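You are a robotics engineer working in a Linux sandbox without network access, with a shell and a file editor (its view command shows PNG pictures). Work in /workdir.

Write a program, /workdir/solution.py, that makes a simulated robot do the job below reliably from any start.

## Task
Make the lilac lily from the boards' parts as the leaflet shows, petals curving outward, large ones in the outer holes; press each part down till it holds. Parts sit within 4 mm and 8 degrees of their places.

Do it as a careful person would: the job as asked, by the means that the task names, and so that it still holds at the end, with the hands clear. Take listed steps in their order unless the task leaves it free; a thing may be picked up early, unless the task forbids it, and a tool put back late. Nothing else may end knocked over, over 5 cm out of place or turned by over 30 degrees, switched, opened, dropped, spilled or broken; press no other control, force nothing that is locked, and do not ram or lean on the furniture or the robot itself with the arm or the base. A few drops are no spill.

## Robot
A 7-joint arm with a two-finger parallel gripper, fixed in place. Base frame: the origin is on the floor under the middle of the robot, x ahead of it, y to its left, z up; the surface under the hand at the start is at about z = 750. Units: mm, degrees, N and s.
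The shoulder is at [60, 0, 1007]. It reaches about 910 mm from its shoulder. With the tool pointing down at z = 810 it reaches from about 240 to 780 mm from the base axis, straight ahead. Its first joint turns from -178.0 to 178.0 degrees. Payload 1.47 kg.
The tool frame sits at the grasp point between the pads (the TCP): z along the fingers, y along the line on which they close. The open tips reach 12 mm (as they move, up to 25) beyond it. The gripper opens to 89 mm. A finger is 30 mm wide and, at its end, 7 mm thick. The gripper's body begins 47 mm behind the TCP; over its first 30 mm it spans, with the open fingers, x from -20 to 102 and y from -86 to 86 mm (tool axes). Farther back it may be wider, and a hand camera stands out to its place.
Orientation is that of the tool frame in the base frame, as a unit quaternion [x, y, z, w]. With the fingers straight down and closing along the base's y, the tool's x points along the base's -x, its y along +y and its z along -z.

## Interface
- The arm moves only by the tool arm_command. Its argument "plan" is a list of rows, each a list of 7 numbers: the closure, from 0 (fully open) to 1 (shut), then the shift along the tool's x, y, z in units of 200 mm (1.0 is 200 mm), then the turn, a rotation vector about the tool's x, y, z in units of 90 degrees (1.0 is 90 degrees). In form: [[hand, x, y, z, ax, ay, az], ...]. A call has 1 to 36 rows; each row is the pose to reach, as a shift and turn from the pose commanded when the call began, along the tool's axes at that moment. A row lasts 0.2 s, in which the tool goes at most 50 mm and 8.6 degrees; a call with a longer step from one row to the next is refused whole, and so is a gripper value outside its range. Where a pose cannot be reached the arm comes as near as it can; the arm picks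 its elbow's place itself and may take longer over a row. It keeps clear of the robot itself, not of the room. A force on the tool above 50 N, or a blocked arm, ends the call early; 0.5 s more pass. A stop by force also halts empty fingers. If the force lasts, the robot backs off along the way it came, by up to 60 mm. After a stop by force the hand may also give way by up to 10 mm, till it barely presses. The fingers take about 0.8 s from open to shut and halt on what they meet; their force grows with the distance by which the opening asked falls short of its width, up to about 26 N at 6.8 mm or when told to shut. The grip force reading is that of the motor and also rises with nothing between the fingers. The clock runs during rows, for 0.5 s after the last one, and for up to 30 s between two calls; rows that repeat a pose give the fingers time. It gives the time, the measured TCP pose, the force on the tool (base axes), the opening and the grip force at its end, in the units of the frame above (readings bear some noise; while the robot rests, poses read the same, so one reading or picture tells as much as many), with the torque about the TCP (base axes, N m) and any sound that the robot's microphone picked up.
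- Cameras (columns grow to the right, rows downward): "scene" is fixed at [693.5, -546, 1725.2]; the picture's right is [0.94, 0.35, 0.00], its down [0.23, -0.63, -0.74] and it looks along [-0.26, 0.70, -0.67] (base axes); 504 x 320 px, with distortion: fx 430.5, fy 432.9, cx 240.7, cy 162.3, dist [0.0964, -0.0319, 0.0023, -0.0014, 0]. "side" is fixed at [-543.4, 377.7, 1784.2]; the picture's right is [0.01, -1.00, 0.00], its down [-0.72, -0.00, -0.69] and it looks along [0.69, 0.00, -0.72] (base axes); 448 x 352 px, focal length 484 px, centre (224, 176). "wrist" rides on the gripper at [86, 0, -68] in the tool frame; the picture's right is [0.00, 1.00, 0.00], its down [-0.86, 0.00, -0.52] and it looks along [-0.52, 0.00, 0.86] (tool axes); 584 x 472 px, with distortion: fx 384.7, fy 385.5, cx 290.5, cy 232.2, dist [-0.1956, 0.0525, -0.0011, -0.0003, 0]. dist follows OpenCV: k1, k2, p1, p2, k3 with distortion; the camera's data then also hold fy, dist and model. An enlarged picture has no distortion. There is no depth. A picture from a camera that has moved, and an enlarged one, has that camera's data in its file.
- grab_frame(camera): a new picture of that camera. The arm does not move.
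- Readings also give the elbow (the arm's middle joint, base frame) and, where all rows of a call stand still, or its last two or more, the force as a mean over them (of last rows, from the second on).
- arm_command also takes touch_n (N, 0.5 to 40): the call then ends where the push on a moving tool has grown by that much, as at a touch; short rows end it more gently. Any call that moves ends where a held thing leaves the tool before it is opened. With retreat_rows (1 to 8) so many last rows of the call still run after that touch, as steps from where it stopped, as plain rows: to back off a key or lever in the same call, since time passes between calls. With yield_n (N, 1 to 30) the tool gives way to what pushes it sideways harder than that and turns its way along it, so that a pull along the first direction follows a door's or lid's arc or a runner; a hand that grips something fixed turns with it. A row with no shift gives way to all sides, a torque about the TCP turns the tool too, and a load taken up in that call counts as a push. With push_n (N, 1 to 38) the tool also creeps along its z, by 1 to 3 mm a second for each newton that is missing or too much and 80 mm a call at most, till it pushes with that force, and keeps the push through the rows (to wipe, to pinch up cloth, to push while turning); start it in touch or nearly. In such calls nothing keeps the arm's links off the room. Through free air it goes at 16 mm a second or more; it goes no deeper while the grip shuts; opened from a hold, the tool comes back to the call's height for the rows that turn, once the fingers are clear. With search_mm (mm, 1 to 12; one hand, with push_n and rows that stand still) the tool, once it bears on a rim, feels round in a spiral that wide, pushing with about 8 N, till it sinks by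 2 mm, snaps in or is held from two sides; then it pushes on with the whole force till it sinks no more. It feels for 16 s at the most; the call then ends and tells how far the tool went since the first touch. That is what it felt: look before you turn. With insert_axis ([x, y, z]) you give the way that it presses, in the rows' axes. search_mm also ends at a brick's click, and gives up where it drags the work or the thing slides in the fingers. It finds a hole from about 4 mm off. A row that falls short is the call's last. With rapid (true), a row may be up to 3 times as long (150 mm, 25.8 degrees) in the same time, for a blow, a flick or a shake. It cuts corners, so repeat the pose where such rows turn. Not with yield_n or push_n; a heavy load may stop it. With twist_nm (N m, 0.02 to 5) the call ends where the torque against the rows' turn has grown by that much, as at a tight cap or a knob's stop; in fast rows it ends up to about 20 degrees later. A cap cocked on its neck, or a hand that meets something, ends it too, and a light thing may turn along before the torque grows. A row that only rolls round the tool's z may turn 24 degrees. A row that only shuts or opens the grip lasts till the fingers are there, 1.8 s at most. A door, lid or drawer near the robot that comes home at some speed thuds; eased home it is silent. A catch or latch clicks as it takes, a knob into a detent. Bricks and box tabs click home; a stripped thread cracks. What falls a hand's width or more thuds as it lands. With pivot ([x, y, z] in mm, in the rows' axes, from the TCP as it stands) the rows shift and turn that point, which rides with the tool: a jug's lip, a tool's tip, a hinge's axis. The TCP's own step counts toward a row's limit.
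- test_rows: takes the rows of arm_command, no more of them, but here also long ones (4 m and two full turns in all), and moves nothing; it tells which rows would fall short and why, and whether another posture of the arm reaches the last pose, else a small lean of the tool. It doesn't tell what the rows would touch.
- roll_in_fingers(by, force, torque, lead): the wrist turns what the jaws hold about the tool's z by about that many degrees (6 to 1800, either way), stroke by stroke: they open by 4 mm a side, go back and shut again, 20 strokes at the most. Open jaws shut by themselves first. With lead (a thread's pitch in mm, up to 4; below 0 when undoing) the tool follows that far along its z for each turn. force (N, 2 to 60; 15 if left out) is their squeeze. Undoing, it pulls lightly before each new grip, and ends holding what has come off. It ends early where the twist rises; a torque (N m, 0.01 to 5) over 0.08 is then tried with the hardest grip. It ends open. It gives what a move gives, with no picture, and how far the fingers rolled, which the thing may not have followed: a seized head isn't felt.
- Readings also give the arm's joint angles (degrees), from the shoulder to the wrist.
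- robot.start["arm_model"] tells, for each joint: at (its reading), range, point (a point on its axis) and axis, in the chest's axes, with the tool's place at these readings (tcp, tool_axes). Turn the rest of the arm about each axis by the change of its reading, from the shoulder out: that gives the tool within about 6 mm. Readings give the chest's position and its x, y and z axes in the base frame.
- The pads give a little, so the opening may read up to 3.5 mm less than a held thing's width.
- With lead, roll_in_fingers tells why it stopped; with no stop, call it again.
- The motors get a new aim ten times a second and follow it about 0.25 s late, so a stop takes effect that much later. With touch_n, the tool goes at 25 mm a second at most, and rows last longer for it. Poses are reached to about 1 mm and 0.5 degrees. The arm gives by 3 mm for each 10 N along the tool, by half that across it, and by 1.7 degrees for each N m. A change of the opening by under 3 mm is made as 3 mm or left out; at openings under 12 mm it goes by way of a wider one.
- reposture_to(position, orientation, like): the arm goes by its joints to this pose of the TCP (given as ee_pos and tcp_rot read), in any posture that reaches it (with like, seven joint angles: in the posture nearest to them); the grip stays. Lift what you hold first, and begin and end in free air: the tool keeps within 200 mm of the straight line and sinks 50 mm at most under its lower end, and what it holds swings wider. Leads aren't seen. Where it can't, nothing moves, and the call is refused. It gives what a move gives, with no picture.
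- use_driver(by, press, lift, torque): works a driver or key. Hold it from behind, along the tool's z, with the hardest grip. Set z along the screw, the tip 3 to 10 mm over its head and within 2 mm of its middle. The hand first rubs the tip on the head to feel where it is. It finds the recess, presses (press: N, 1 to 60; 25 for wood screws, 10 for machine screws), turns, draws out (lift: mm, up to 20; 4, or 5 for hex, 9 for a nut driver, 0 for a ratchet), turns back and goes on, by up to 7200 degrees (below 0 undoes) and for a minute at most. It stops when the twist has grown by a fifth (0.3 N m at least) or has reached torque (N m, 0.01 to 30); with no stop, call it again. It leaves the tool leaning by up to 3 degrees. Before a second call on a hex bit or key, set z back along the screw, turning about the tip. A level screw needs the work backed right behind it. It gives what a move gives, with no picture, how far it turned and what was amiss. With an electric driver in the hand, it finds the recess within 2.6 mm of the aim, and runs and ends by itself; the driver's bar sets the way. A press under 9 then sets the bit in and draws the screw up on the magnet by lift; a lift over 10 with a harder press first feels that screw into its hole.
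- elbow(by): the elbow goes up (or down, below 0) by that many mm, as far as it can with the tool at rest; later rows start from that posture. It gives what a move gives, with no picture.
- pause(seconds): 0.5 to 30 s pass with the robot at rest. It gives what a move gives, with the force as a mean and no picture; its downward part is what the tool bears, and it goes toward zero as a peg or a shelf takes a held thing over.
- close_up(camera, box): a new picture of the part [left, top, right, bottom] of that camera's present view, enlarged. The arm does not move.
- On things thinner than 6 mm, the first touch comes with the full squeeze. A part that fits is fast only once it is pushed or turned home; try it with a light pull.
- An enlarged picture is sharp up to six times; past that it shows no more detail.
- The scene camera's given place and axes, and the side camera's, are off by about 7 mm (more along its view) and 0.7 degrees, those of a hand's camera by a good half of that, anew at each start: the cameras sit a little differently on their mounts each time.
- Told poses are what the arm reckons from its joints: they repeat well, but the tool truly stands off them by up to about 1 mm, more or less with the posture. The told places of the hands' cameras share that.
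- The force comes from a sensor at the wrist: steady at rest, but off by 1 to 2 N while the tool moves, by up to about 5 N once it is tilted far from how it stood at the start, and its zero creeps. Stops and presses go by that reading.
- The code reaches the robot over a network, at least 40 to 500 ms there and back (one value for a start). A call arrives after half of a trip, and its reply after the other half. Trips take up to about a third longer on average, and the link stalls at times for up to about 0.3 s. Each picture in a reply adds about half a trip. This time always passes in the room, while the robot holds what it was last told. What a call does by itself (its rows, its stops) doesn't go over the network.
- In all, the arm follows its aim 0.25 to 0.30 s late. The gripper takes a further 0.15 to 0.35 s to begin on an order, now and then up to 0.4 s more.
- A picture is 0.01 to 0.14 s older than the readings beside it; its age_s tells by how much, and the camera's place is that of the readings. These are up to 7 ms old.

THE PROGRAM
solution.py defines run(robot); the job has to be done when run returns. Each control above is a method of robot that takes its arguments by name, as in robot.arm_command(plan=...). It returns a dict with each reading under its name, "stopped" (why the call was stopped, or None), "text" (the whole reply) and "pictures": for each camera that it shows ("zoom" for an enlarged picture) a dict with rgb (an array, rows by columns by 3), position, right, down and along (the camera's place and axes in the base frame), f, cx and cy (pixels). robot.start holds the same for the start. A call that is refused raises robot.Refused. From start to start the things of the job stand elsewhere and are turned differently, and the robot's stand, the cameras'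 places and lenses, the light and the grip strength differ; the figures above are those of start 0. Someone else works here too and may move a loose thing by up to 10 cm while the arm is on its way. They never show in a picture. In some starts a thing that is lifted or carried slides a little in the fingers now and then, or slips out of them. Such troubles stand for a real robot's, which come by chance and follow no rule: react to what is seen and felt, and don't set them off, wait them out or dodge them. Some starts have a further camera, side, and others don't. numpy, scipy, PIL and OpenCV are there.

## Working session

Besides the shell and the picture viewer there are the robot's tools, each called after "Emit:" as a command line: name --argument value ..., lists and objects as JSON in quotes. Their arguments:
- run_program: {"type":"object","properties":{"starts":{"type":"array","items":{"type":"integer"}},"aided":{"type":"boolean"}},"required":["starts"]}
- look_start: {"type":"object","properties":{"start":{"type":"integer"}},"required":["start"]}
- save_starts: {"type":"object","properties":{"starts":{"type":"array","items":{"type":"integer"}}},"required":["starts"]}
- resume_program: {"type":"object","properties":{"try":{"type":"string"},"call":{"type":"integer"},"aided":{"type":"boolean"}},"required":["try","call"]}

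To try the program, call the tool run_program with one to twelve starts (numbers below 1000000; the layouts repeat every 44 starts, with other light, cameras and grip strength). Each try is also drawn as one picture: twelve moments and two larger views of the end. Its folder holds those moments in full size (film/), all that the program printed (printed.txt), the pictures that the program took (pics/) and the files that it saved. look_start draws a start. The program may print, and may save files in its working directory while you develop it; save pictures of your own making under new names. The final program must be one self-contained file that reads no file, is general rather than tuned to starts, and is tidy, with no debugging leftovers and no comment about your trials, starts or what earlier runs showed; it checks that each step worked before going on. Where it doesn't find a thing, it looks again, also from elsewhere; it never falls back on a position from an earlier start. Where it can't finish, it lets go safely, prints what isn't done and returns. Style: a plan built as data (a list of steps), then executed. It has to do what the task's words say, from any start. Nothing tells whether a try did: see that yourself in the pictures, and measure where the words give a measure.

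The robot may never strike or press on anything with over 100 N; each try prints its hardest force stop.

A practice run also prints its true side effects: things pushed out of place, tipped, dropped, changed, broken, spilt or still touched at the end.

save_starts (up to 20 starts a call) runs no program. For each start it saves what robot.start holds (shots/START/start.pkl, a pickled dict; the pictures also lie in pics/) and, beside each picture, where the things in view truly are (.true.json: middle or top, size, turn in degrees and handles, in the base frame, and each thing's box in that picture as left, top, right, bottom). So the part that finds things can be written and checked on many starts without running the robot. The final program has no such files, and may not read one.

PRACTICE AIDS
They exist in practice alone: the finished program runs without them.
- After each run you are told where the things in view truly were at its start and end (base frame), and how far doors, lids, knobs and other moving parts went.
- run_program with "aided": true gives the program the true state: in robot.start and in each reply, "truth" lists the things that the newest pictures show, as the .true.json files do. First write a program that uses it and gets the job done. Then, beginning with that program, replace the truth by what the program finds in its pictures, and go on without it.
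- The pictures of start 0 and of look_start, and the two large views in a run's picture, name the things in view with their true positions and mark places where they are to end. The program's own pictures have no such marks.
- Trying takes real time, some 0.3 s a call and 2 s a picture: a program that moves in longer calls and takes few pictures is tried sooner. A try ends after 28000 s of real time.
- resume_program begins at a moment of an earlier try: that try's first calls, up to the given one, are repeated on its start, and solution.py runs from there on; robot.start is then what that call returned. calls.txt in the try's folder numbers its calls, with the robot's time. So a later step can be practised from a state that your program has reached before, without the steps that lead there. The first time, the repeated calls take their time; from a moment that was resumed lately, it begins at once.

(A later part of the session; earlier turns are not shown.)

```bash
cd /workdir && cat src/10_geometry.py src/20_shapes.py src/25_kinds.py
```

```text
"""Builds the chenille lily: stem, leaf pair, calyx, large petals, small petals, stamens.

Every thing is found by fitting its shape to the wrist camera's pictures. A part that cannot go
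home in the grip that it can be picked up with is first stood up elsewhere and gripped anew.
Poses are 4 x 4 matrices in the base frame; units are mm, degrees and N.
"""
from collections import namedtuple
from functools import lru_cache
from itertools import product

import cv2
import numpy as np
from scipy.spatial import cKDTree
from scipy.spatial.transform import Rotation

# ---------------------------------------------------------------- geometry

TABLE = 750.0
X, Y, Z = np.eye(3)


def length(v):
    return np.linalg.norm(v, axis=-1)


def unit(v):
    return np.asarray(v, float) / (length(v)[..., None] + 1e-12)


def spin(axis, degrees):
    """The turn about axis 0, 1 or 2; an array of angles gives an array of poses."""
    a = np.radians(np.asarray(degrees, float))
    i, j = (axis + 1) % 3, (axis + 2) % 3
    pose = np.zeros(a.shape + (4, 4))
    pose[..., axis, axis] = pose[..., 3, 3] = 1
    pose[..., i, i] = pose[..., j, j] = np.cos(a)
    pose[..., j, i] = np.sin(a)
    pose[..., i, j] = -pose[..., j, i]
    return pose


def shift(offset):
    return frame(np.eye(3), offset)


def frame(axes, origin=(0, 0, 0)):
    pose = np.eye(4)
    pose[:3, :3], pose[:3, 3] = axes, origin
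    return pose


def twist(motion):
    """The pose for a shift (first three numbers) and a rotation vector (last three)."""
    return frame(Rotation.from_rotvec(motion[3:6], degrees=True).as_matrix(), motion[:3])


def untwist(pose):
    return np.r_[pose[:3, 3], Rotation.from_matrix(pose[:3, :3]).as_rotvec(degrees=True)]


def about(point, motion):
    return shift(point) @ motion @ shift(-np.asarray(point))


def aligning(a, b):
    """The least turn that takes direction a to direction b."""
    axis = np.cross(a, b) + 1e-9 * X
    return twist(np.r_[0, 0, 0, unit(axis) * between(a, b)])


def between(a, b):
    return np.degrees(np.arccos(np.clip((unit(a) * unit(b)).sum(-1), -1, 1)))


def turn_between(a, b):
    trace = (a[..., :3, :3] * b[..., :3, :3]).sum((-1, -2))
    return np.degrees(np.arccos(np.clip((trace - 1) / 2, -1, 1)))


def heading(v):
    return np.degrees(np.arctan2(v[..., 1], v[..., 0]))


def wrap(degrees, period=360):
    return (degrees + period / 2) % period - period / 2


def apply(pose, points):
    return np.asarray(points) @ pose[:3, :3].T + pose[:3, 3]


inverse = np.linalg.inv

# ---------------------------------------------------------------- the robot's shape

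SHOULDER = np.array([60.0, 0, 1007])
UPPER_ARM = np.array([52.5, 0, 293])
FOREARM = np.array([-77.5, 0, 342.5])
HAND = np.array([-76, 0, 246.8])
JOINT_LOW = np.array([-130, -55, -110, 32, -172, -78, -172])
JOINT_HIGH = np.array([160, 105, 110, 162, 172, 145, 172])
OPEN = 88.8
CAMERA = shift([86.5, 0, -68]) @ spin(1, -31.1) @ spin(2, 90)


def forward(q):
    """The tool's pose, the elbow and the wrist for joint angles q, or for an array of them."""
    q = np.moveaxis(np.asarray(q, float), -1, 0)
    elbow = shift(SHOULDER) @ spin(2, q[0]) @ spin(1, q[1]) @ spin(2, q[2]) @ shift(UPPER_ARM)
    wrist = elbow @ spin(1, q[3]) @ shift(FOREARM)
    tool = wrist @ spin(2, q[4]) @ spin(1, q[5]) @ shift(HAND) @ spin(2, q[6] + 180)
    return tool, elbow[..., :3, 3], wrist[..., :3, 3]


def postures(tool):
    """Joint angles that reach a pose, sampled over the last joint."""
    q7 = np.arange(-164.0, 165, 2)
    hand = tool @ spin(2, -180 - q7)
    reach = tool[:3, 3] - hand[:, :3, :3] @ HAND - SHOULDER
    bend = (length(reach) ** 2 - UPPER_ARM @ UPPER_ARM - FOREARM @ FOREARM) / (
        2 * length(UPPER_ARM) * length(FOREARM))
    q7, hand, reach, bend = (a[abs(bend) < 1] for a in (q7, hand, reach, bend))
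    if not len(q7):
        return np.zeros((0, 7))
    q4 = np.degrees(np.arccos(bend)) + between(UPPER_ARM, FOREARM)
    in_forearm = spin(1, -q4)[:, :3, :3] @ UPPER_ARM + FOREARM
    in_hand = np.einsum("nji,nj->ni", hand[:, :3, :3], reach)
    cosine = in_forearm[:, 2] / np.hypot(in_hand[:, 0], in_hand[:, 2])
    found = []
    for wrist_side in (1, -1):
        q6 = wrap(np.degrees(wrist_side * np.arccos(cosine.clip(-1, 1))
                             - np.arctan2(in_hand[:, 0], in_hand[:, 2])))
        q5 = wrap(heading(in_forearm)
                  - heading(np.einsum("nij,nj->ni", spin(1, q6)[:, :3, :3], in_hand)))
        upper = hand @ spin(1, -q6) @ spin(2, -q5) @ spin(1, -q4)
        for side in (1, -1):
            q1, q2 = heading(side * upper[:, :3, 2]), side * between(upper[:, :3, 2], Z)
            q3 = heading(side * upper[:, 2, :2] * [-1, 1])
            found.append(np.c_[q1, q2, q3, q4, q5, q6, q7][abs(cosine) < 1])
    q = np.vstack(found)
    return q[((q > JOINT_LOW) & (q < JOINT_HIGH)).all(1)]


def awkwardness(q):
    """A cost that is low with the elbow up and the joints well inside their ranges."""
    room = np.minimum(q - JOINT_LOW, JOINT_HIGH - q)
    return 0.5 * abs(q[..., 2]) + 0.1 * abs(q[..., 4]) + np.maximum(0, 18 - room).sum(-1)


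def track(q, goal):
    """The joint angles that a straight move from q to the goal ends in, or None."""
    for _ in range(25):
        poses = forward(q + 0.01 * np.eye(8, 7, -1))[0]
        error = untwist(inverse(poses[0]) @ goal) / [17, 17, 17, 1, 1, 1]
        if length(error) < 0.03:
            return q if ((q > JOINT_LOW) & (q < JOINT_HIGH)).all() else None
        change = inverse(poses[0]) @ poses[1:] * 100
        slope = np.c_[change[:, :3, 3] / 17, np.degrees(change[:, [2, 0, 1], [1, 2, 0]])]
        step = slope @ np.linalg.solve(slope.T @ slope + 1e-4 * np.eye(6), error)
        q = q + step * min(1, 8 / abs(step).max())
    return None


def tip_depth(opening):
    return np.sqrt(55 ** 2 - (opening / 2 - 8.2) ** 2) - 30.2


def hand_boxes(opening):
    """The +y half of the hand as boxes in the tool frame, each with the room that it is given."""
    y, z = opening / 2, tip_depth(opening)
    boxes = np.array([
        [-15, y, z - 38, 15, y + 6.5, z, 0],                  # pad
        [-8, y + 6, z - 42, 8, y + 13.5, z - 7, 0],           # finger
        [-14, y + 2, z - 75, 14, y + 20, z - 40, 1],          # knuckles
        [-12, y + 2, z - 75, 12, y + 28, z - 51, 1],
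        [-7, 20, z - 98, 7, 0.8 * y + 55, z - 60, 2],         # outer link
        [-26, -50, -80, 26, 50, -47, 3],                      # body
        [-37, -52, -160, 37, 52, -80, 6],
        [-57, -17, -125, 0, 17, -80, 6],                      # plug
        [72, -17, -85, 101, 17, -57, 4],                      # camera
        [0, -17, -125, 114, 17, -76, 4]])
    return boxes[:, :3], boxes[:, 3:6], boxes[:, 6]


# ---------------------------------------------------------------- shapes

class Shape:
    """A body made of convex pieces, with points all over its skin and holes in its top."""

    def __init__(self):
        self.corners = np.zeros((0, 3))
        self.pieces = []
        self.skin = np.zeros((0, 3))
        self.holes = np.zeros((0, 3))

    def add(self, grid, skin):
        index = len(self.corners) + np.arange(grid.size // 3).reshape(grid.shape[:-1])
        self.corners = np.vstack([self.corners, grid.reshape(-1, 3)])
        skin = np.vstack([self.skin, skin.reshape(-1, 3)])
        self.skin = skin[np.unique(np.round(skin / 2.5), axis=0, return_index=True)[1]]
        self.middle = self.skin.mean(0)
        return index

    def box(self, low, high, spacing=4):
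        ticks = [np.linspace(a, b, int((b - a) / spacing) + 2) for a, b in zip(low, high)]
        grid = np.stack(np.meshgrid(*ticks), -1).reshape(-1, 3)
        outside = (grid == high).any(1) | (grid == low)[:, :2].any(1)
        corners = np.array(list(product(*map(np.linspace, low, high, (5, 5, 2)))))
        self.pieces.append(self.add(corners, grid[outside]))
        return self

    def turned(self, profile, sides=16):
        """A body of revolution about z from (radius, height) pairs."""
        def rings(radius, height, count):
            a = np.arange(count) * 2 * np.pi / count
            return np.stack([np.outer(radius, np.cos(a)), np.outer(radius, np.sin(a)),
                             np.outer(height, np.ones(count))], -1)

        radius, height = np.array(profile, float).T
        capped = np.c_[np.r_[0, radius, 0], np.r_[height[0], height, height[-1]]]
        fine = np.vstack([np.linspace(a, b, int(length(b - a) / 4) + 2)
                          for a, b in zip(capped, capped[1:])])
        index = self.add(rings(radius * 2 / (1 + np.cos(np.pi / sides)), height, sides),
                         rings(*fine.T, sides))
        self.pieces += [index[k:k + 2].ravel() for k in range(len(radius) - 1)]
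        return self

    def blade(self, blade, yaw=0):
        """A curved, cupped blade with round edges that grows upward and toward +y."""
        spine, normal = blade_spine(blade)
        width, across = np.array(blade.widths), np.linspace(-1, 1, 5)
        cup = blade.cup[0] * width + blade.cup[1] * width ** 2 / 10
        sheet = (spine[:, None] + np.outer(width, across)[..., None] * X
                 + np.outer(cup, across ** 2)[..., None] * normal[:, None])
        a = np.arange(8)[:, None] * np.pi / 4
        pile = 1.04 * blade.pile * (np.cos(a) * X + np.sin(a) * normal[:, None, None])
        grid = apply(spin(2, yaw), sheet[:, :, None] + pile)
        index = self.add(grid, np.vstack([grid, (grid[1:] + grid[:-1]) / 2])[:, :, ::2])
        self.pieces += [index[k:k + 2, j:j + 2].ravel()
                        for k in range(len(width) - 1) for j in range(4)]
        return self

    def drilled(self, holes):
        self.holes = np.array(holes, float)
        return self

    def sample(self, count):
        """So many points, spread evenly over the skin."""
        chosen, distance = [], length(self.skin - self.middle)
        for _ in range(count):
            chosen.append(self.skin[distance.argmax()])
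            reach = length(self.skin - chosen[-1])
            distance = np.minimum(distance, reach) if len(chosen) > 1 else reach
        return np.array(chosen)


Blade = namedtuple("Blade", "root length bend pile cup widths")


def blade_spine(blade):
    """Points along a blade's middle line, and the normals of its inner face there."""
    t = np.linspace(0, 1, 2 * len(blade.widths) - 1)
    lean = np.radians(np.polyval(blade.bend, t))
    steps = np.c_[0 * t, np.sin(lean), np.cos(lean)][1::2] * blade.length / (len(blade.widths) - 1)
    spine = np.cumsum(np.vstack([np.r_[0, blade.root], steps]), 0)
    return spine, np.c_[0 * t, -np.cos(lean), np.sin(lean)][::2]


LARGE_BLADE = Blade((-0.57, 22.23), 89.97, (66.87, 20.77, 23.71), 2.36, (0.31, 0.03),
                    (1.7, 5.7, 9.1, 11.9, 14.3, 15.5, 15.9, 16.2, 16.1, 14.8, 12.3, 8.0, 1.3))
SMALL_BLADE = Blade((-0.1, 23.6), 76.23, (83.29, -13.64, 9.53), 2.45, (0.36, -0.04),
                    (1.7, 4.2, 6.4, 8.1, 9.8, 10.7, 10.9, 11.0, 11.0, 10.0, 8.4, 5.3, 0.8))
LEAF_BLADE = Blade((7.49, 4.0), 63.16, (44.64, 7.47, 59.24), 2.5, (0, 0.29),
                   (0, 2.9, 4.7, 6.4, 7.9, 8.6, 8.9, 9.0, 8.9, 8.0, 6.6, 4.3, 0.6))
PEG = [(1.9, 0), (2.7, 1), (2.7, 9), (2.7, 18.6), (3.9, 19.2), (3.9, 21.2), (2.7, 22)]


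# ---------------------------------------------------------------- the things of the job

def lilac(view):
    r, g, b = view.channels
    return (r + b > 2.22 * g + 4) & (b > 0.93 * r)


def green(view):
    r, g, b = view.channels
    return (r + b < 1.58 * g - 2) & (r < 0.87 * g)


def wood(view):
    r, g, b = view.channels
    return (r - b > 0.34 * g + 3) & (r > 1.06 * g) & (r < 1.8 * g)


def greyness(view):
    """The brightness of pixels that have no colour, else 0."""
    r, g, b = view.channels
    return g * ((abs(r - b) < 0.29 * g) & (abs(r + b - 2 * g) < 0.2 * g))


def pale(view):
    return greyness(view) > np.clip(1.8 * np.percentile(view.channels[1], 15), 65, 110)


def white(view):
    """Slender things that are grey or white and brighter than the table around them, or lilac."""
    grey, size = greyness(view), int(0.1 * view.focus)
    ground = cv2.morphologyEx(grey, cv2.MORPH_OPEN, np.ones((size | 1, size | 1)))
    found = ((grey > 1.2 * ground + 5) & (grey > 45) | lilac(view)).astype(np.uint8)
    brush = cv2.getStructuringElement(cv2.MORPH_ELLIPSE, (size // 14 | 3,) * 2)
    return cv2.morphologyEx(cv2.medianBlur(found, 3), cv2.MORPH_CLOSE, brush)


def ring(radius, first, height):
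    return [apply(spin(2, first + yaw), [radius, 0, height]) for yaw in (0, 120, 240)]


def board():
    return Shape().box((-120, -75, 6), (120, 75, 8), 5)


# How far a thing may be from where it is thought to be: shifts, turns, squash.
LOOSE = (15, 15, 15, 20, 20, 20, 0)
FLAT = (15, 15, 0.1, 0.05, 0.05, 10, 0)

# likely: the share of its outline that has to match for a thing to count as seen.
Kind = namedtuple("Kind", "name colour shape freedom likely", defaults=[0.45])
HOLDER = Kind("holder", pale, Shape().turned([(55, 10), (55, 15), (54, 16), (13, 16), (13, 50)], 64)
              .drilled([(0, 0, 47.5)]), FLAT)
PETAL_BOARD = Kind("petal board", wood, board().box((-87, 3, 8), (87, 27, 26))
                   .box((-87, -57, 8), (87, -33, 26))
                   .drilled(list(product((-75, 0, 75), (15, -45), [24.5]))), FLAT)
STEM_BOARD = Kind("stem board", wood, board().box((-97, 23, 8), (-73, 47, 36))
                  .box((58, -52, 8), (82, -28, 26)).box((32, 35, 8), (38, 41, 24))
                  .box((-13, -38, 8), (-7, -32, 24))
                  .drilled([(-85, 35, 34.5), (70, -40, 24.5)]), FLAT)
STEM = Kind("stem", green, Shape().turned([(3, 0), (3, 25), (3, 53), (6, 59), (6, 75), (3, 75.1),
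                                           (3, 95), (3, 115), (3, 139), (2.2, 140)]), LOOSE)
LEAVES = Kind("leaf pair", green, Shape().turned([(7, 0), (7, 10), (7, 20)], 24)
              .blade(LEAF_BLADE, 90).blade(LEAF_BLADE, -90).drilled([(0, 0, 18.5)]), LOOSE)
CALYX = Kind("calyx", green, Shape().turned([(7.5, 0), (7.5, 10), (23, 18), (23, 38)], 40)
             .drilled(ring(16.5, 90, 36.5) + ring(10.5, 30, 36.5) + [(0, 0, 36.5)]), LOOSE)
LARGE = Kind("large petal", lilac, Shape().turned(PEG).blade(LARGE_BLADE), LOOSE)
SMALL = Kind("small petal", lilac, Shape().turned(PEG).blade(SMALL_BLADE), LOOSE)
STAMENS = Kind("stamen bunch", white,
               Shape().turned(PEG + [(3, 40), (3, 56), (9.5, 92), (10, 100), (8, 104)]), LOOSE, 0.3)


class Thing:
    """One thing of a kind. While it is held, it may be squashed to `scale` along `pinch`."""

    def __init__(self, kind, pose, pinch=X, scale=1.0):
        self.kind, self.pose, self.pinch, self.scale = kind, pose, pinch, scale

    @property
    def placing(self):
        squash = frame(np.eye(3) + (self.scale - 1) * np.outer(self.pinch, self.pinch))
        return self.pose @ about(self.kind.shape.middle, squash)

    @property
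    def foot(self):
        """The pose of its lower end, which a squash may shift and lean."""
        placing = self.placing
        return frame((aligning(self.pose[:3, 2], placing[:3, 2]) @ self.pose)[:3, :3], placing[:3, 3])

    @property
    def middle(self):
        return apply(self.pose, self.kind.shape.middle)

    @property
    def skin(self):
        return apply(self.placing, self.kind.shape.skin)
```

```bash
cd /workdir && cat src/30_vision.py
```

```text
# ---------------------------------------------------------------- vision

HOLE_PATCH = np.array([(x, y, 0) for x, y in product(np.linspace(-5.5, 5.5, 15), repeat=2)
                       if np.hypot(x, y) < 5.7])


class View:
    """A wrist picture. `mount` is the correction of the camera's place, shared by all views."""

    def __init__(self, picture, opening, mount):
        self.rgb = cv2.GaussianBlur(picture["rgb"].astype(np.float32), (0, 0), 0.7)
        self.channels = cv2.split(self.rgb)
        self.size = np.array(self.rgb.shape[1::-1])
        self.focus, self.centre = picture["f"], np.array([picture["cx"], picture["cy"]]) - 0.5
        self.told, self.mount = camera_pose(picture), mount
        self.masks, self.fields = {}, {}
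        low, high, _ = hand_boxes(opening)
        boxes = [np.array(list(product(*zip(a - [2, 0.5, 2], b + 2)))) * [1, side, 1]
                 for a, b in zip(low[:4], high[:4]) for side in (1, -1)]
        corners, index = apply(self.told @ inverse(CAMERA), np.vstack(boxes)), np.arange(64).reshape(8, 8)
        self.fingers, self.finger_fronts = self.paint(corners, index), self.paint(corners, index[:, 4:])

    @property
    def pose(self):
        return self.told @ self.mount

    def project(self, points):
        """Pixels and depths of points of the base frame."""
        pose = self.pose
        seen = (points - pose[:3, 3]) @ pose[:3, :3]
        depth = np.maximum(seen[..., 2], 10)
        return seen[..., :2] / depth[..., None] * self.focus + self.centre, depth

    def read(self, image, pixels):
        column, row = np.moveaxis(np.round(pixels).astype(int).clip(0, self.size - 1), -1, 0)
        return image[row, column]

    def shows(self, pixels, blind=None):
        inside = ((pixels > 5) & (pixels < self.size - 6)).all(-1)
        return inside & (self.read(self.fingers if blind is None else blind, pixels) == 0)

    def paint(self, corners, pieces):
        image = np.zeros(self.rgb.shape[:2], np.uint8)
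        pixels = np.round(self.project(corners)[0] * 16).astype(np.int32)
        for piece in pieces:
            cv2.fillConvexPoly(image, cv2.convexHull(pixels[piece]), 1, 8, 4)
        return image

    def silhouette(self, thing):
        return self.paint(apply(thing.placing, thing.kind.shape.corners), thing.kind.shape.pieces)

    def mask(self, colour):
        if colour not in self.masks:
            self.masks[colour] = cv2.medianBlur(colour(self).astype(np.uint8), 3)
        return self.masks[colour]

    def field(self, colour):
        """The distance from each pixel to the colour, and its slopes."""
        if colour not in self.fields:
            mask = self.mask(colour)
            outside, inside = (cv2.distanceTransform(m, cv2.DIST_L2, 5).clip(0, 999)
                               for m in (1 - mask, mask))
            distance = cv2.GaussianBlur(outside - inside, (0, 0), 1)
            self.fields[colour] = np.dstack([distance, *np.gradient(distance)[::-1]])
        return self.fields[colour]

    def blind_to(self, thing, others, held):
        """Where the outline of a thing cannot be told from the fingers or from other things."""
        blind = np.zeros_like(self.fingers)
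        depth = self.project(thing.middle)[1]
        for other in others:
            hides = other.kind.freedom is LOOSE and self.project(other.middle)[1] < depth
            if other is not thing and (hides or other.kind.colour is thing.kind.colour):
                blind |= self.silhouette(other)
        blind = cv2.dilate(blind, None, iterations=int(1.5 * self.focus / depth) + 1)
        return blind | (self.finger_fronts if held else self.fingers)

    def edge_offsets(self, thing, blind, reach):
        """Outline pixels with their depths and normals, and how far outside them the edge is."""
        pixels, depths = self.project(apply(thing.placing, thing.kind.shape.corners))
        scale = self.focus / depths.mean()
        points, normals = [np.zeros((0, 2))], [np.zeros((0, 2))]
        for line in cv2.findContours(self.silhouette(thing), cv2.RETR_LIST, cv2.CHAIN_APPROX_NONE)[0]:
            if len(line) > 20:
                index = np.arange(0, len(line), int(np.clip(2 * scale, 2, 12)))
                near = line[(index + np.arange(-3, 4)[:, None]) % len(line), 0]
                points.append(near[2:5].mean(0))
                normals.append(unit((near[-1] - near[0])[:, ::-1] * [-1, 1]))
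        points, normals = np.vstack(points), np.vstack(normals)
        shown = self.shows(points, blind)
        points, normals = points[shown], normals[shown]
        if not len(points):
            return np.zeros((0, 6))
        span = int(min(reach * scale, 80)) + 6
        steps = np.arange(-span, span + 1)
        grid = (points[:, None] + normals[:, None] * steps[:, None]).astype(np.float32)
        inside = self.read(self.mask(thing.kind.colour), grid) > 0
        leaves = inside[:, 3:-5] & ~inside[:, 4:-4]
        nearest = np.where(leaves, abs(steps[4:-4] - 0.5), np.inf).argmin(1)[:, None]
        window = nearest + np.arange(1, 6)
        contrast = length(np.diff(cv2.remap(self.rgb, grid, None, cv2.INTER_LINEAR), axis=1))
        weight = np.take_along_axis(contrast, window, 1) ** 4 + 1e-9
        offsets = (weight * (steps[window] + 0.5)).sum(1) / weight.sum(1)
        return np.c_[points, depths[cKDTree(pixels).query(points)[1]], normals,
                     np.where(leaves.any(1), offsets, np.nan)]

    def hole_offsets(self, thing, blind):
        """The same for the dark middles of a thing's holes, along columns and along rows."""
        holes = thing.kind.shape.holes
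        pixels, depths = self.project(apply(thing.placing, holes))
        patches = self.project(apply(thing.placing, holes[:, None] + HOLE_PATCH))[0]
        shown = self.shows(patches, blind).all(1)
        if not shown.any() or between(thing.pose[:3, 2], self.pose[:3, 3] - thing.middle) > 62:
            return np.zeros((0, 6))
        light = cv2.remap(self.rgb, patches.astype(np.float32), None, cv2.INTER_LINEAR).sum(2) + 1
        dark = np.maximum(0, 0.65 - light / np.percentile(light, 85, axis=1)[:, None]) + 1e-9
        offsets = (dark[..., None] * patches).sum(1) / dark.sum(1)[:, None] - pixels
        offsets[dark.mean(1) < 0.03] = np.nan
        return np.vstack([np.c_[pixels, depths, 0 * pixels + way, offsets @ way][shown]
                          for way in np.eye(2)])

    def evidence(self, thing, blind, reach):
        """Points of a thing, which are on its outline, and which way, how far and how surely they are off."""
        edges, holes = self.edge_offsets(thing, blind, reach), self.hole_offsets(thing, blind)
        rows = np.vstack([edges, np.repeat(holes, 12 if thing.kind.freedom is FLAT else 2, 0)])
        rays, depths, normals = (rows[:, :2] - self.centre) / self.focus, rows[:, 2], rows[:, 3:5]
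        points = apply(self.pose, np.c_[rays, np.ones(len(rays))] * depths[:, None])
        ways = np.c_[normals, -(normals * rays).sum(1)] @ self.pose[:3, :3].T
        pixel = depths / self.focus
        return points, np.arange(len(rows)) < len(edges), ways, rows[:, 5] * pixel, 0.5 + 0.7 * pixel


def camera_pose(picture):
    axes = Rotation.from_matrix(np.c_[picture["right"], picture["down"], picture["along"]])
    return frame(axes.as_matrix(), picture["position"])


class Fit:
    """Moves things, as one body, until their outlines and holes match the views.

    For a held thing, `pads` is the frame in which it can shift and turn.
    """

    def __init__(self, things, views, others=(), freedom=None, pads=None):
        self.things, self.pads = things, pads
        self.sights = [(thing, view, view.blind_to(thing, others, held=pads is not None))
                       for thing in things for view in views]
        self.stiffness = 1 / (np.r_[freedom or things[0].kind.freedom, 0.08] + 1e-5) ** 2
        self.motion = np.zeros(8)
        self.match = 0.0

    @property
    def pivot(self):
        return shift(self.things[0].middle) if self.pads is None else self.pads

    def equations(self, reach):
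        """Normal equations in the body's shift, turn, squash and swell, and the camera's shift and turn."""
        matrix = np.diag(np.r_[self.stiffness, np.zeros(6)])
        vector = np.r_[-self.stiffness * self.motion, np.zeros(6)]
        matched, total, pivot = 0, 10, self.pivot

        def leverage(pose):
            return np.c_[ways @ pose[:3, :3], np.radians(np.cross(points - pose[:3, 3], ways)) @ pose[:3, :3]]

        for thing, view, blind in self.sights:
            points, on_outline, ways, offsets, noise = view.evidence(thing, blind, reach)
            offsets = np.nan_to_num(offsets, nan=1e6) - on_outline * self.motion[7]
            pinch = thing.pose[:3, :3] @ thing.pinch
            slopes = np.c_[leverage(pivot), (ways @ pinch) * ((points - thing.middle) @ pinch),
                           on_outline, -leverage(view.pose)]
            weights = 1 / (noise * (1 + (offsets / (0.4 * noise + 0.4 * reach)) ** 2)) ** 2
            matrix += slopes.T * weights @ slopes
            vector += slopes.T * weights @ offsets
            matched, total = matched + (abs(offsets) < noise).sum(), total + len(offsets)
        self.match = matched / total
        return matrix, vector

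    def step(self, motion):
        self.motion += motion
        change = self.pivot @ twist(motion) @ inverse(self.pivot)
        for thing in self.things:
            thing.pose = change @ thing.pose
            thing.scale *= np.exp(motion[6])

    def solve(self, reach=6):
        """Returns the share of the visible outline that matches."""
        for span in [*np.geomspace(reach, 1, int(4 + reach / 2)), 1]:
            matrix, vector = self.equations(span)
            self.step(np.linalg.solve(matrix[:8, :8], vector[:8]))
        return self.match


def best_fit(thing, poses, views, others, reach=6, **how):
    """Fits a thing from one pose after another till it matches well; keeps the best, returns its match."""
    best, others = (-1, thing), [other for other in others if other is not thing]
    for pose in poses:
        trial = Thing(thing.kind, pose, thing.pinch, thing.scale)
        match = Fit([trial], views, others, **how).solve(reach)
        if match > best[0] + 0.03:
            best = (match, trial)
        if match > thing.kind.likely + 0.25:
            break
    thing.pose, thing.scale = best[1].pose, best[1].scale
    return best[0]


def calibrate(mount, things, views, reach):
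    """Fits the camera's mount together with all the things, and corrects it in place."""
    fits = [Fit([thing], views, things) for thing in things]
    stiffness = 1 / np.array([4, 4, 6, 0.5, 0.5, 0.5]) ** 2
    for span in np.geomspace(reach, 1, 8):
        total, pull, parts = np.diag(stiffness), -stiffness * untwist(mount), []
        for fit in fits:
            matrix, vector = fit.equations(span)
            parts.append(np.linalg.solve(matrix[:8, :8], np.c_[matrix[:8, 8:], vector[:8]]))
            total += matrix[8:, 8:] - matrix[8:, :8] @ parts[-1][:, :6]
            pull += vector[8:] - matrix[8:, :8] @ parts[-1][:, 6]
        motion = np.linalg.solve(total, pull)
        mount[:] = mount @ twist(motion)
        for fit, part in zip(fits, parts):
            fit.step(part[:, 6] - part[:, :6] @ motion)


def coloured_share(views, colour, points):
    """For each point, the share of the views showing it that see the colour there, and their number."""
    hits = count = 0
    for view in views:
        pixels = view.project(points)[0]
        shown = view.shows(pixels)
        hits, count = hits + shown * view.read(view.mask(colour), pixels), count + shown
    return hits / np.maximum(count, 1), count


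def find_patch(views, colour, height, pattern, yaws, allowed):
    """The pose on the table at which a pattern (above 0: the colour, below 0: not it) fits best."""
    grid = np.stack(np.meshgrid(np.arange(-100.0, 1100, 4), np.arange(-900.0, 900, 4),
                                [TABLE + height], indexing="ij"), -1)[:, :, 0]
    share, count = coloured_share(views, colour, grid)
    permitted = allowed(grid)
    local = grid[:101, :101] - grid[50, 50]
    best = (0, None)
    for yaw in yaws:
        weights = pattern(*np.moveaxis(apply(spin(2, -yaw), local)[..., :2], -1, 0))
        score = permitted
        for image, zone in ((share, weights > 0), ((count > 0) - share, weights < 0)):
            score = score * cv2.filter2D(image, -1, zone / zone.sum(), borderType=cv2.BORDER_CONSTANT)
        if score.max() > best[0]:
            spot = grid[np.unravel_index(score.argmax(), score.shape)] - height * Z
            best = (score.max(), shift(spot) @ spin(2, yaw))
    return best


def guesses(kind, views, turns, spots, keep):
    """Draws many poses into the kind's colour at once; returns the best distinct ones as things."""
    points = kind.shape.sample(36) - kind.shape.middle
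    for softness in np.geomspace(12, 1.5, 20):
        arms = points @ turns.transpose(0, 2, 1)
        matrix, vector, cost = 0.5 * np.eye(6), 0, 0
        for view in views:
            pixels, depths = view.project(arms + spots[:, None])
            field, shown = view.read(view.field(kind.colour), pixels), view.shows(pixels)
            misses = np.maximum(field[..., 0] * depths / view.focus, 0) * shown
            inward = -(field[..., 1:] * (pixels - view.centre)).sum(-1) / view.focus
            ways = np.dstack([field[..., 1:], inward]) @ view.pose[:3, :3].T
            slopes = np.dstack([ways, np.cross(arms, ways) / 30])
            weighted = slopes.transpose(0, 2, 1) * ((misses > 0) / (1 + (misses / softness) ** 2))[:, None]
            matrix, vector = matrix + weighted @ slopes, vector - weighted @ misses[..., None]
            cost = cost + (np.minimum(misses, 4) + 0.7 * ~shown).mean(1)
        motion = 1.3 * np.linalg.solve(matrix, vector)[..., 0]
        order = cost.argsort()[:max(60, int(0.92 * len(cost)))]
        spots = (spots + motion[:, :3])[order]
        turns = (Rotation.from_rotvec(motion[:, 3:] / 30).as_matrix() @ turns)[order]
    found = []
    for turn, spot in zip(turns, spots):
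        thing = Thing(kind, frame(turn, spot) @ shift(-kind.shape.middle))
        if len(found) < keep and not any(alike(thing, other) for other in found):
            found.append(thing)
    return found


def alike(a, b):
    same_axis = between(a.pose[:3, 2], b.pose[:3, 2]) < 30
    return same_axis and cKDTree(a.skin).query(b.skin[::9])[0].max() < 10


def recognise(kinds, views, spot, others):
    """The thing of one of these kinds that best explains what is at a spot, and its match."""
    best = (0, None)
    turns = Rotation.random(260, random_state=1).as_matrix()
    for kind in kinds:
        anchors = np.resize(kind.shape.sample(13) - kind.shape.middle, (260, 3, 1))
        for thing in guesses(kind, views, turns, spot - 0.5 * (turns @ anchors)[..., 0], 5):
            match = Fit([thing], views, others).solve()
            if kind is CALYX:
                match, thing = best_yaw(thing, views, others)
            if match > best[0] and supported(thing, others):
                best = (match, thing)
    return best


def supported(thing, others):
    height = thing.skin[:, 2].min() - TABLE
    gap = cKDTree(np.vstack([other.skin for other in others])).query(thing.skin)[0].min()
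    return height > -6 and min(height, gap) < 6


def best_yaw(calyx, views, others):
    turned = [Thing(CALYX, calyx.pose @ spin(2, yaw)) for yaw in range(0, 120, 20)]
    return max(((Fit([thing], views, others).solve(2), thing) for thing in turned),
               key=lambda option: option[0])


def discover(wanted, views, centre, radius, known):
    """Finds things of the wanted kinds, all of one colour, near a spot and apart from known ones."""
    wanted, found, colour, likely = list(wanted), [], wanted[0].colour, wanted[0].likely
    across = np.arange(-radius, radius, 4.0)
    cells = np.stack(np.meshgrid(centre[0] + across, centre[1] + across,
                                 np.arange(TABLE + 3, centre[2] + 110, 4)), -1).reshape(-1, 3)
    cells = cells[length((cells - centre)[:, :2]) < np.where(cells[:, 2] < TABLE + 130, radius, 90)]
    share, count = coloured_share(views, colour, cells)
    cells = cells[(share > 0.74) & (count >= max(2, 0.6 * len(views)))]

    def apart(points, thing, distance):
        return cKDTree(thing.skin).query(points, distance_upper_bound=distance + 1)[0] > distance

    for thing in known:
        if thing.kind.colour is colour:
            cells = cells[apart(cells, thing, 10)]
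    untried, options = cells, []
    for _ in range(8 + 5 * len(wanted)):
        options.sort(key=lambda option: option[0])
        if options and options[-1][0] > likely + (0.27 if len(untried) > 6 else 0.05):
            thing = options.pop()[1]
            found.append(thing)
            wanted.remove(thing.kind)
            untried = untried[apart(untried, thing, 10)]
            options = [(Fit([other], views, known + found).solve(3), other) for _, other in options
                       if other.kind in wanted and apart(other.skin, thing, 4).mean() > 0.7]
        elif wanted and len(untried) > 6:
            seeds = untried[::len(untried) // 500 + 1]
            seed = seeds[cKDTree(untried).query_ball_point(seeds, 22, return_length=True).argmax()]
            match, thing = recognise(dict.fromkeys(wanted), views, seed, known + found)
            untried = untried[length(untried - seed) > 22]
            if match > likely - 0.05 and all(apart(thing.skin, other, 3).mean() > 0.7
                                             for other in known + found if other.kind.colour is colour):
                options.append((match, thing))
                untried = untried[apart(untried, thing, 5)]
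    return found
```

```bash
cd /workdir && cat src/40_arm.py src/50_bench.py
```

```text
# ---------------------------------------------------------------- free space

class Setback(Exception):
    """Something did not go as planned, and can be tried again."""


class Stuck(Exception):
    """There is no way to go on."""


def hand_height(tool, opening):
    low, high, margin = hand_boxes(opening)
    up = tool[2, :3] * [1, -np.sign(tool[2, 1]), 1]
    return (tool[2, 3] + np.minimum(low * up, high * up).sum(1) - TABLE - 3 * margin).min()


class Space:
    """Tells how much room the hand, the arm and a carried part have among given points."""

    def __init__(self, points):
        self.points = points
        self.tree = cKDTree(points)

    def hand_gap(self, tool, opening, sweep=0, closing=False):
        """With sweep, also on the way in along the tool's z; with closing, also between the pads."""
        low, high, margin = hand_boxes(opening)
        low[:, 2] -= sweep
        if closing:
            low[0, 1] = -high[0, 1]
        local = (self.points - tool[:3, 3]) @ tool[:3, :3]
        local[:, 1] = abs(local[:, 1])
        local = local[((local > low.min(0) - 25) & (local < high.max(0) + 25)).all(1)].T
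        gaps = np.maximum(low[:, :, None] - local, local - high[:, :, None]).max(1)
        return (gaps - margin[:, None]).min(initial=20)

    def hand_room(self, tool, opening, sweep=0, closing=False):
        height = hand_height(tool, opening)
        return height if height < 0 else min(height, self.hand_gap(tool, opening, sweep, closing))

    def way_out(self, tool, opening):
        """How far the hand has to draw back to be clear."""
        return next((back for back in range(20, 110, 10) if self.hand_gap(
            tool @ shift(-back * Z), opening, closing=True) > 13), 110)

    def arm_room(self, q):
        tool, elbow, wrist = forward(q)
        centres = np.stack([tool[..., :3, 3] - back * tool[..., :3, 2] for back in (180, 245)]
                           + [wrist + t * (elbow - wrist) for t in np.linspace(0, 1, 6)], -2)
        reach = self.tree.query(centres, distance_upper_bound=120)[0]
        radii = np.r_[52, 55, 70, 60, 70, 80, 90, 90]
        return (np.minimum(reach, centres[..., 2] - TABLE - 15) - radii).min(-1)

    def part_room(self, points):
        return min(self.tree.query(points, distance_upper_bound=40)[0].min(),
                   points[:, 2].min() - TABLE)

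    def posture(self, tool, near, then=()):
        """Good joint angles for a pose, from which straight moves reach the poses that follow."""
        options = postures(tool)
        if len(options):
            options = options[self.arm_room(options) > 12]
        cost = awkwardness(options) + 0.1 * abs(options - near).sum(1)
        for q in options[cost.argsort()[:9:4]]:
            end = q
            for goal in then:
                end = track(end, goal)
                if end is None or self.arm_room(end) < 5 or abs(end - q).max() > 60:
                    break
            else:
                return q
        return None

    def room_along(self, start, end, opening, load):
        q = np.linspace(start, end, int(abs(end - start).max() / 2.5) + 2)
        room = self.arm_room(q).min()
        for tool in forward(q)[0]:
            room = min(room, self.hand_room(tool, opening, closing=True))
            if load is not None:
                room = min(room, self.part_room(apply(tool, load)))
            if room < 0:
                break
        return room

    def route(self, start, end, opening, load):
        """Postures to go through, by the lowest way that has room."""
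        wanted = min(15, *(self.room_along(q, q, opening, load) - 2 for q in (start, end)))
        for level in (0, 170, 240, 310, 380, None):
            first, last = (tucked(q) if level is None else raised(q, TABLE + level)
                           for q in (start, end))
            for via in ([[]] if level == 0 else [[first], [last], [first, last]]):
                way = [start, *via, end]
                if all(self.room_along(a, b, opening, load) > wanted for a, b in zip(way, way[1:])):
                    return way[1:]
        return None


def raised(q, height):
    """The posture with the tool at least that high, drawn in as far as the reach demands."""
    tool = forward(q)[0]
    for inward in (0, 50, 110, 180):
        step = max(0, height - tool[2, 3]) * Z - inward * unit(tool[:3, 3] * [1, 1, 0])
        found = track(q, shift(step) @ tool)
        if found is not None:
            return found
    return q


def tucked(q):
    return np.array([heading(forward(q)[0][:3, 3] - SHOULDER), 0, 0, 90, 0, 90, q[6]])


# ---------------------------------------------------------------- the arm

class Arm:
    """The robot's controls, in poses of the base frame."""

    def __init__(self, robot):
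        self.robot = robot
        self.lens = robot.start["pictures"]["wrist"]
        self.snaps = 0
        self.read(robot.start, np.eye(4))
        self.asked = self.opening

    def read(self, reply, aim):
        self.reply = reply
        self.tool = frame(Rotation.from_quat(reply["tcp_rot"]).as_matrix(), reply["ee_pos"])
        arrived = length((aim - self.tool)[:3, 3]) < 2.5 and turn_between(aim, self.tool) < 1.5
        self.aim = aim if arrived and not reply.get("stopped") else self.tool
        self.joints = np.array(reply["joint angles"], float)
        self.force = np.array(reply["ft_force"], float)
        self.opening, self.squeeze = reply["gripper_width"], reply["gripper_force"]
        self.snaps += "snap" in str(reply.get("heard"))

    def rows(self, motions, **options):
        closure = float(np.clip(1 - self.asked / OPEN, 0, 1))
        plan = [[closure, *(motion / [200, 200, 200, 90, 90, 90]).tolist()] for motion in motions]
        self.read(self.robot.arm_command(plan=plan, **options), self.aim @ twist(motions[-1]))
        return not self.reply["stopped"]

    def fingers(self, opening):
        if opening != self.asked:
            self.asked = opening
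            self.rows(np.zeros((1, 6)))

    def move(self, goal, step=30, **options):
        """Goes straight to a pose, by so many mm a row; tells whether nothing stopped it."""
        motion = untwist(inverse(self.aim) @ goal)
        count = int(min(36, max(length(motion[:3]) / step, length(motion[3:]) / 7.5) + 1))
        return self.rows(np.outer(np.arange(1, count + 1) / count, motion), **options)

    def move_by(self, offset, step=30, **options):
        return self.move(shift(offset) @ self.aim, step, **options)

    def press(self, force, unloaded, **options):
        """Presses down, then eases off; `unloaded` is the upward force that is read in free air."""
        self.rows(np.zeros((6, 6)), push_n=float(np.clip(force + unloaded, 1, 38)),
                  insert_axis=(-self.tool[2, :3]).tolist(), **options)
        self.move_by(max(0, self.force[2] - unloaded) / 1.5 * Z)
        self.aim = self.tool

    def swing(self, q, splits=2):
        """Goes by the joints, in halves where the whole way is too curved or is refused."""
        if abs(q - self.joints).max() < 0.5:
            return True
        tools = forward(np.linspace(self.joints, q, 15))[0]
        path, goal = tools[:, :3, 3], tools[-1]
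        sag = min(path[0, 2], path[-1, 2]) - path[:, 2].min()
        bow = length(path - np.linspace(path[0], path[-1], 15)).max()
        if sag < 35 and bow < 150:
            try:
                self.read(self.robot.reposture_to(
                    position=goal[:3, 3].tolist(), like=q.tolist(),
                    orientation=Rotation.from_matrix(goal[:3, :3]).as_quat().tolist()), goal)
                return not self.reply["stopped"]
            except self.robot.Refused:
                pass
        if not splits:
            return self.move(goal, 45)
        return self.swing((self.joints + q) / 2, splits - 1) and self.swing(q, splits - 1)

    def photograph(self, points=None):
        """An undistorted wrist picture, enlarged to the given points if there are any."""
        size = np.array(self.lens["rgb"].shape[1::-1])
        low, high = 0 * size, size
        if points is not None:
            seen = apply(inverse(self.tool @ CAMERA), points)
            rays = (seen[:, :2] / np.maximum(seen[:, 2:], 1)).clip(-1, 1)
            bulge = np.polyval([*self.lens["dist"][1::-1], 1], length(rays) ** 2)
            pixels = rays * bulge[:, None] * self.lens["f"] + [self.lens["cx"], self.lens["cy"]]
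            low = (pixels.min(0) - 45).clip(0, size - 90)
            high = (pixels.max(0) + 45).clip(90, size)
        box = np.r_[low, high].astype(int).tolist()
        return self.robot.close_up(camera="wrist", box=box)["pictures"]["zoom"]


# ---------------------------------------------------------------- what is on the table

def board_pattern(x, y):
    return 2 * ((abs(x) < 120) & (abs(y) < 75)) - 1 * ((abs(x) < 140) & (abs(y) < 95))


def holder_pattern(x, y):
    return 2 * (np.hypot(x, y) < 55) - 1 * (np.hypot(x, y) < 75)


def leaflet_pattern(x, y):
    return (y < 90) * (2 * ((abs(x) < 140 + 0.15 * y) & (y > 0)) - 1 * ((abs(x) < 175) & (y > -30)))


def within(centre, radius):
    return lambda points: length((points - centre)[..., :2]) < radius


def viewpoints(point, distance, tool, views):
    """Tool poses that look at a point; those that are handy and unlike earlier views cost least."""
    bearing, elevation, roll = np.array(list(product(
        range(0, 360, 30), (82, 70, 58, 46, 34), range(0, 360, 30)))).T
    cameras = (shift(point) @ spin(2, bearing) @ spin(1, 270 - elevation) @ spin(2, roll)
               @ shift(-distance * Z))
    tools = cameras @ inverse(CAMERA)
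    cost = between(tools[:, :3, 2], -Z) + 0.15 * turn_between(tools, tool)
    for view in views:
        cost += 4 * np.maximum(0, 48 - between(cameras[:, :3, 2], point - view.pose[:3, 3]))
    return zip(cost, tools)


def cheapest(options, judge, patience):
    """Judges (cost, ...) options, cheap ones first, until so many have passed; returns the best."""
    passed = []
    for option in sorted(options, key=lambda option: option[0]):
        if len(passed) == patience or any(best.cost < option[0] + 3 for best in passed):
            break
        passed += filter(None, [judge(*option)])
    return min(passed, key=lambda best: best.cost, default=None)


Stance = namedtuple("Stance", "cost posture")


class Bench:
    """Keeps track of the things on the table, and takes the hand safely among them."""

    def __init__(self, robot, kinds):
        self.arm = Arm(robot)
        self.kinds = kinds
        self.mount = np.eye(4)
        self.things, self.flower = [], []
        self.held = self.in_hand = self.lost_at = None
        self.obstacles = [np.linspace([*picture["position"][:2], TABLE], picture["position"], 60)
                          for name, picture in robot.start["pictures"].items() if name != "wrist"]

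    def the(self, kind):
        return next(thing for thing in self.flower + self.things if thing.kind is kind)

    def loose_parts(self):
        return [thing for thing in self.things
                if thing.kind.freedom is LOOSE and thing not in self.flower]

    def space(self, without=()):
        return Space(np.vstack(self.obstacles
                               + [thing.skin for thing in self.things if thing not in without]))

    def travel(self, q):
        """Goes to a posture; tells whether there was a way."""
        arm = self.arm
        load = apply(self.in_hand, self.held.kind.shape.skin[::5]) if self.held else None
        way = self.space().route(arm.joints, q, arm.opening, load)
        if way and not all(arm.swing(posture) for posture in way):
            raise Setback("the arm was stopped on its way")
        return bool(way)

    def open_wide(self):
        """Takes empty fingers out of the camera's view as far as there is room."""
        arm, space = self.arm, self.space()
        for opening in (OPEN, 65, 45):
            if not self.held and arm.asked < opening - 5 and space.hand_room(arm.tool, opening) > 6:
                arm.fingers(opening)

    def view(self, points=None):
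        view = View(self.arm.photograph(points), self.arm.opening, self.mount)
        if self.held:
            self.held.pose = self.arm.tool @ self.in_hand
            view.fingers |= cv2.dilate(view.silhouette(self.held), None,
                                       iterations=int(view.focus / 80))
        return view

    def look_at(self, point, distance, views=()):
        """The given views and, if the arm can take it, one more from another side."""
        arm, space = self.arm, self.space()

        def judge(cost, tool):
            if tool[2, 3] > TABLE + 150 and space.hand_room(tool, OPEN, closing=True) > 15:
                q = space.posture(tool, arm.joints)
                if q is not None and awkwardness(q) < 30:
                    return Stance(cost + 0.2 * abs(q - arm.joints).max(), q)

        stance = cheapest(viewpoints(point, distance, arm.tool, views), judge, 12)
        if stance and self.travel(stance.posture):
            self.open_wide()
            return [*views, self.view()]
        return list(views)

    def overview(self, bearings):
        views = []
        for bearing in sorted(bearings, reverse=bool(heading(self.arm.tool[:3, 3]) > 15)):
            camera = spin(2, bearing) @ shift([450, 0, TABLE + 480]) @ spin(1, 170) @ spin(2, -90)
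            q = self.space().posture(camera @ inverse(CAMERA), self.arm.joints)
            if q is not None and self.travel(q):
                views.append(self.view())
        return views

    def take_stock(self):
        """Finds the boards, the holder and the leaflet, then the parts around the boards."""
        views = []
        for bearings in ((-22, 12, 46), (-55, -5, 30, 75)):
            views += self.overview(bearings)
            if self.find_furniture(views):
                break
        else:
            raise Setback("the boards, the holder and the leaflet were not all found")
        boards = sorted(self.things[:2], key=lambda b: length(b.middle - self.arm.tool[:3, 3]))
        surveys = [self.survey(board.middle, 400) for board in boards]
        for board, survey in zip(boards, surveys):
            self.find_again(board, survey)
        calibrate(self.mount, self.things, sum(surveys, views), 10)
        for board, survey in zip(boards, surveys):
            for colour in (lilac,) if board.kind is PETAL_BOARD else (green, white):
                self.find_parts(colour, survey, board.middle, 270)
        calibrate(self.mount, self.things, sum(surveys, views), 3)

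    def find_furniture(self, views):
        """The petal board is to the left, the stem board to the right, the leaflet behind them."""
        in_reach, yaws = within(0, 850), range(0, 180, 4)
        score, first = find_patch(views, wood, 8, board_pattern, yaws, in_reach)
        if score < 0.3:
            return False
        score, second = find_patch(views, wood, 8, board_pattern, yaws, lambda points: (
            within(first[:3, 3], 650)(points) & ~within(first[:3, 3], 280)(points)
            & in_reach(points) & ~within(0, 300)(points)))
        if score < 0.3:
            return False
        right, left = sorted([first, second], key=lambda pose: heading(pose[:3, 3]))
        row = shift((left + right)[:3, 3] / 2) @ spin(2, heading((right - left)[:3, 3]))
        score, holder = find_patch(views, pale, 16, holder_pattern, [0], within(row[:3, 3], 230))
        other_score, leaflet = find_patch(
            views, pale, 0, leaflet_pattern, heading(row[:3, 0]) + np.arange(-24, 25, 3),
            within(apply(row, 200 * Y), 220))
        if min(score, other_score) < 0.4:
            return False
        left, right = (pose @ spin(2, 180 * (pose[:3, 0] @ row[:3, 0] < 0)) for pose in (left, right))
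        self.flower = [Thing(HOLDER, holder)]
        self.things = [Thing(PETAL_BOARD, left), Thing(STEM_BOARD, right), *self.flower]
        self.obstacles.append(apply(leaflet @ spin(0, -30),
                                    Shape().box((-152, -5, 0), (152, 10, 420), 12).skin))
        return True

    def survey(self, point, distance):
        views = []
        for _ in range(3):
            views = self.look_at(point, distance, views)
        return views

    def group(self, thing):
        """The things that are fast to this one."""
        fast = [other for other in self.flower if other.kind is not LEAVES]
        return fast if thing in fast else [thing]

    def find_again(self, base, views):
        """Searches for a board, or for the holder with what it bears, around where it was."""
        moved = self.flower if base.kind is HOLDER else [base]
        height, pattern = (16, holder_pattern) if base.kind is HOLDER else (8, board_pattern)
        yaws = heading(base.pose[:3, 0]) + np.arange(-44, 45, 4)
        score, found = find_patch(views, base.kind.colour, height, pattern, yaws,
                                  within(base.middle, 130))
        turns = range(0, 360, 20) if len(moved) > 2 else [0]
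        changes = [np.eye(4)] + [found @ spin(2, yaw) @ inverse(base.pose)
                                 for yaw in turns if score > 0.3]
        trials = [[Thing(thing.kind, change @ thing.pose) for thing in moved] for change in changes]
        others = [thing for thing in self.things if thing not in moved]
        best = max(trials, key=lambda trial: Fit(trial, views, others + trial).solve(10))
        for thing, copy in zip(moved, best):
            thing.pose = copy.pose

    def find_parts(self, colour, views, centre, radius):
        """Checks the known parts of a colour near a spot, and looks there for the missing ones."""
        for part in self.loose_parts():
            if part.kind.colour is colour and within(centre, radius)(part.middle):
                shown = coloured_share(views, colour, part.skin)[1] > 1
                if shown.mean() > 0.7 and Fit([part], views, self.things).solve() < part.kind.likely:
                    self.things.remove(part)
        stand = self.the(STEM_BOARD)
        for kind, hole in zip((STEM, STAMENS), stand.kind.shape.holes):
            part = Thing(kind, stand.pose @ shift([*hole[:2], 8]))
            if kind in self.missing(colour) and Fit([part], views, self.things).solve() > kind.likely:
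                self.things.append(part)
        if self.missing(colour):
            self.things += discover(self.missing(colour), views, centre, radius, self.things)

    def missing(self, colour):
        kinds = [kind for kind in self.kinds if kind.colour is colour]
        for thing in self.things:
            if thing.kind in kinds:
                kinds.remove(thing.kind)
        return kinds

    def look_again(self, colour, spot, distance=260):
        views = self.survey(spot, distance)
        if len(views) > 1:
            self.find_parts(colour, views, spot, 0.6 * distance)

    def locate(self, kind):
        """The loose parts of a kind. If none is known, searches ever farther afield."""
        home, other = self.the(PETAL_BOARD), self.the(STEM_BOARD)
        if kind.colour is not lilac:
            home, other = other, home
        spots = [] if self.lost_at is None else [self.lost_at]
        spots += [home.middle, self.the(HOLDER).middle,
                  *apply(home.pose, list(product((-150, 150), (110, -110), [0]))), other.middle]
        for spot in spots:
            if not any(part.kind is kind for part in self.loose_parts()):
                self.look_again(kind.colour, np.r_[spot[:2], TABLE + 20], 330)
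        return [part for part in self.loose_parts() if part.kind is kind]
```

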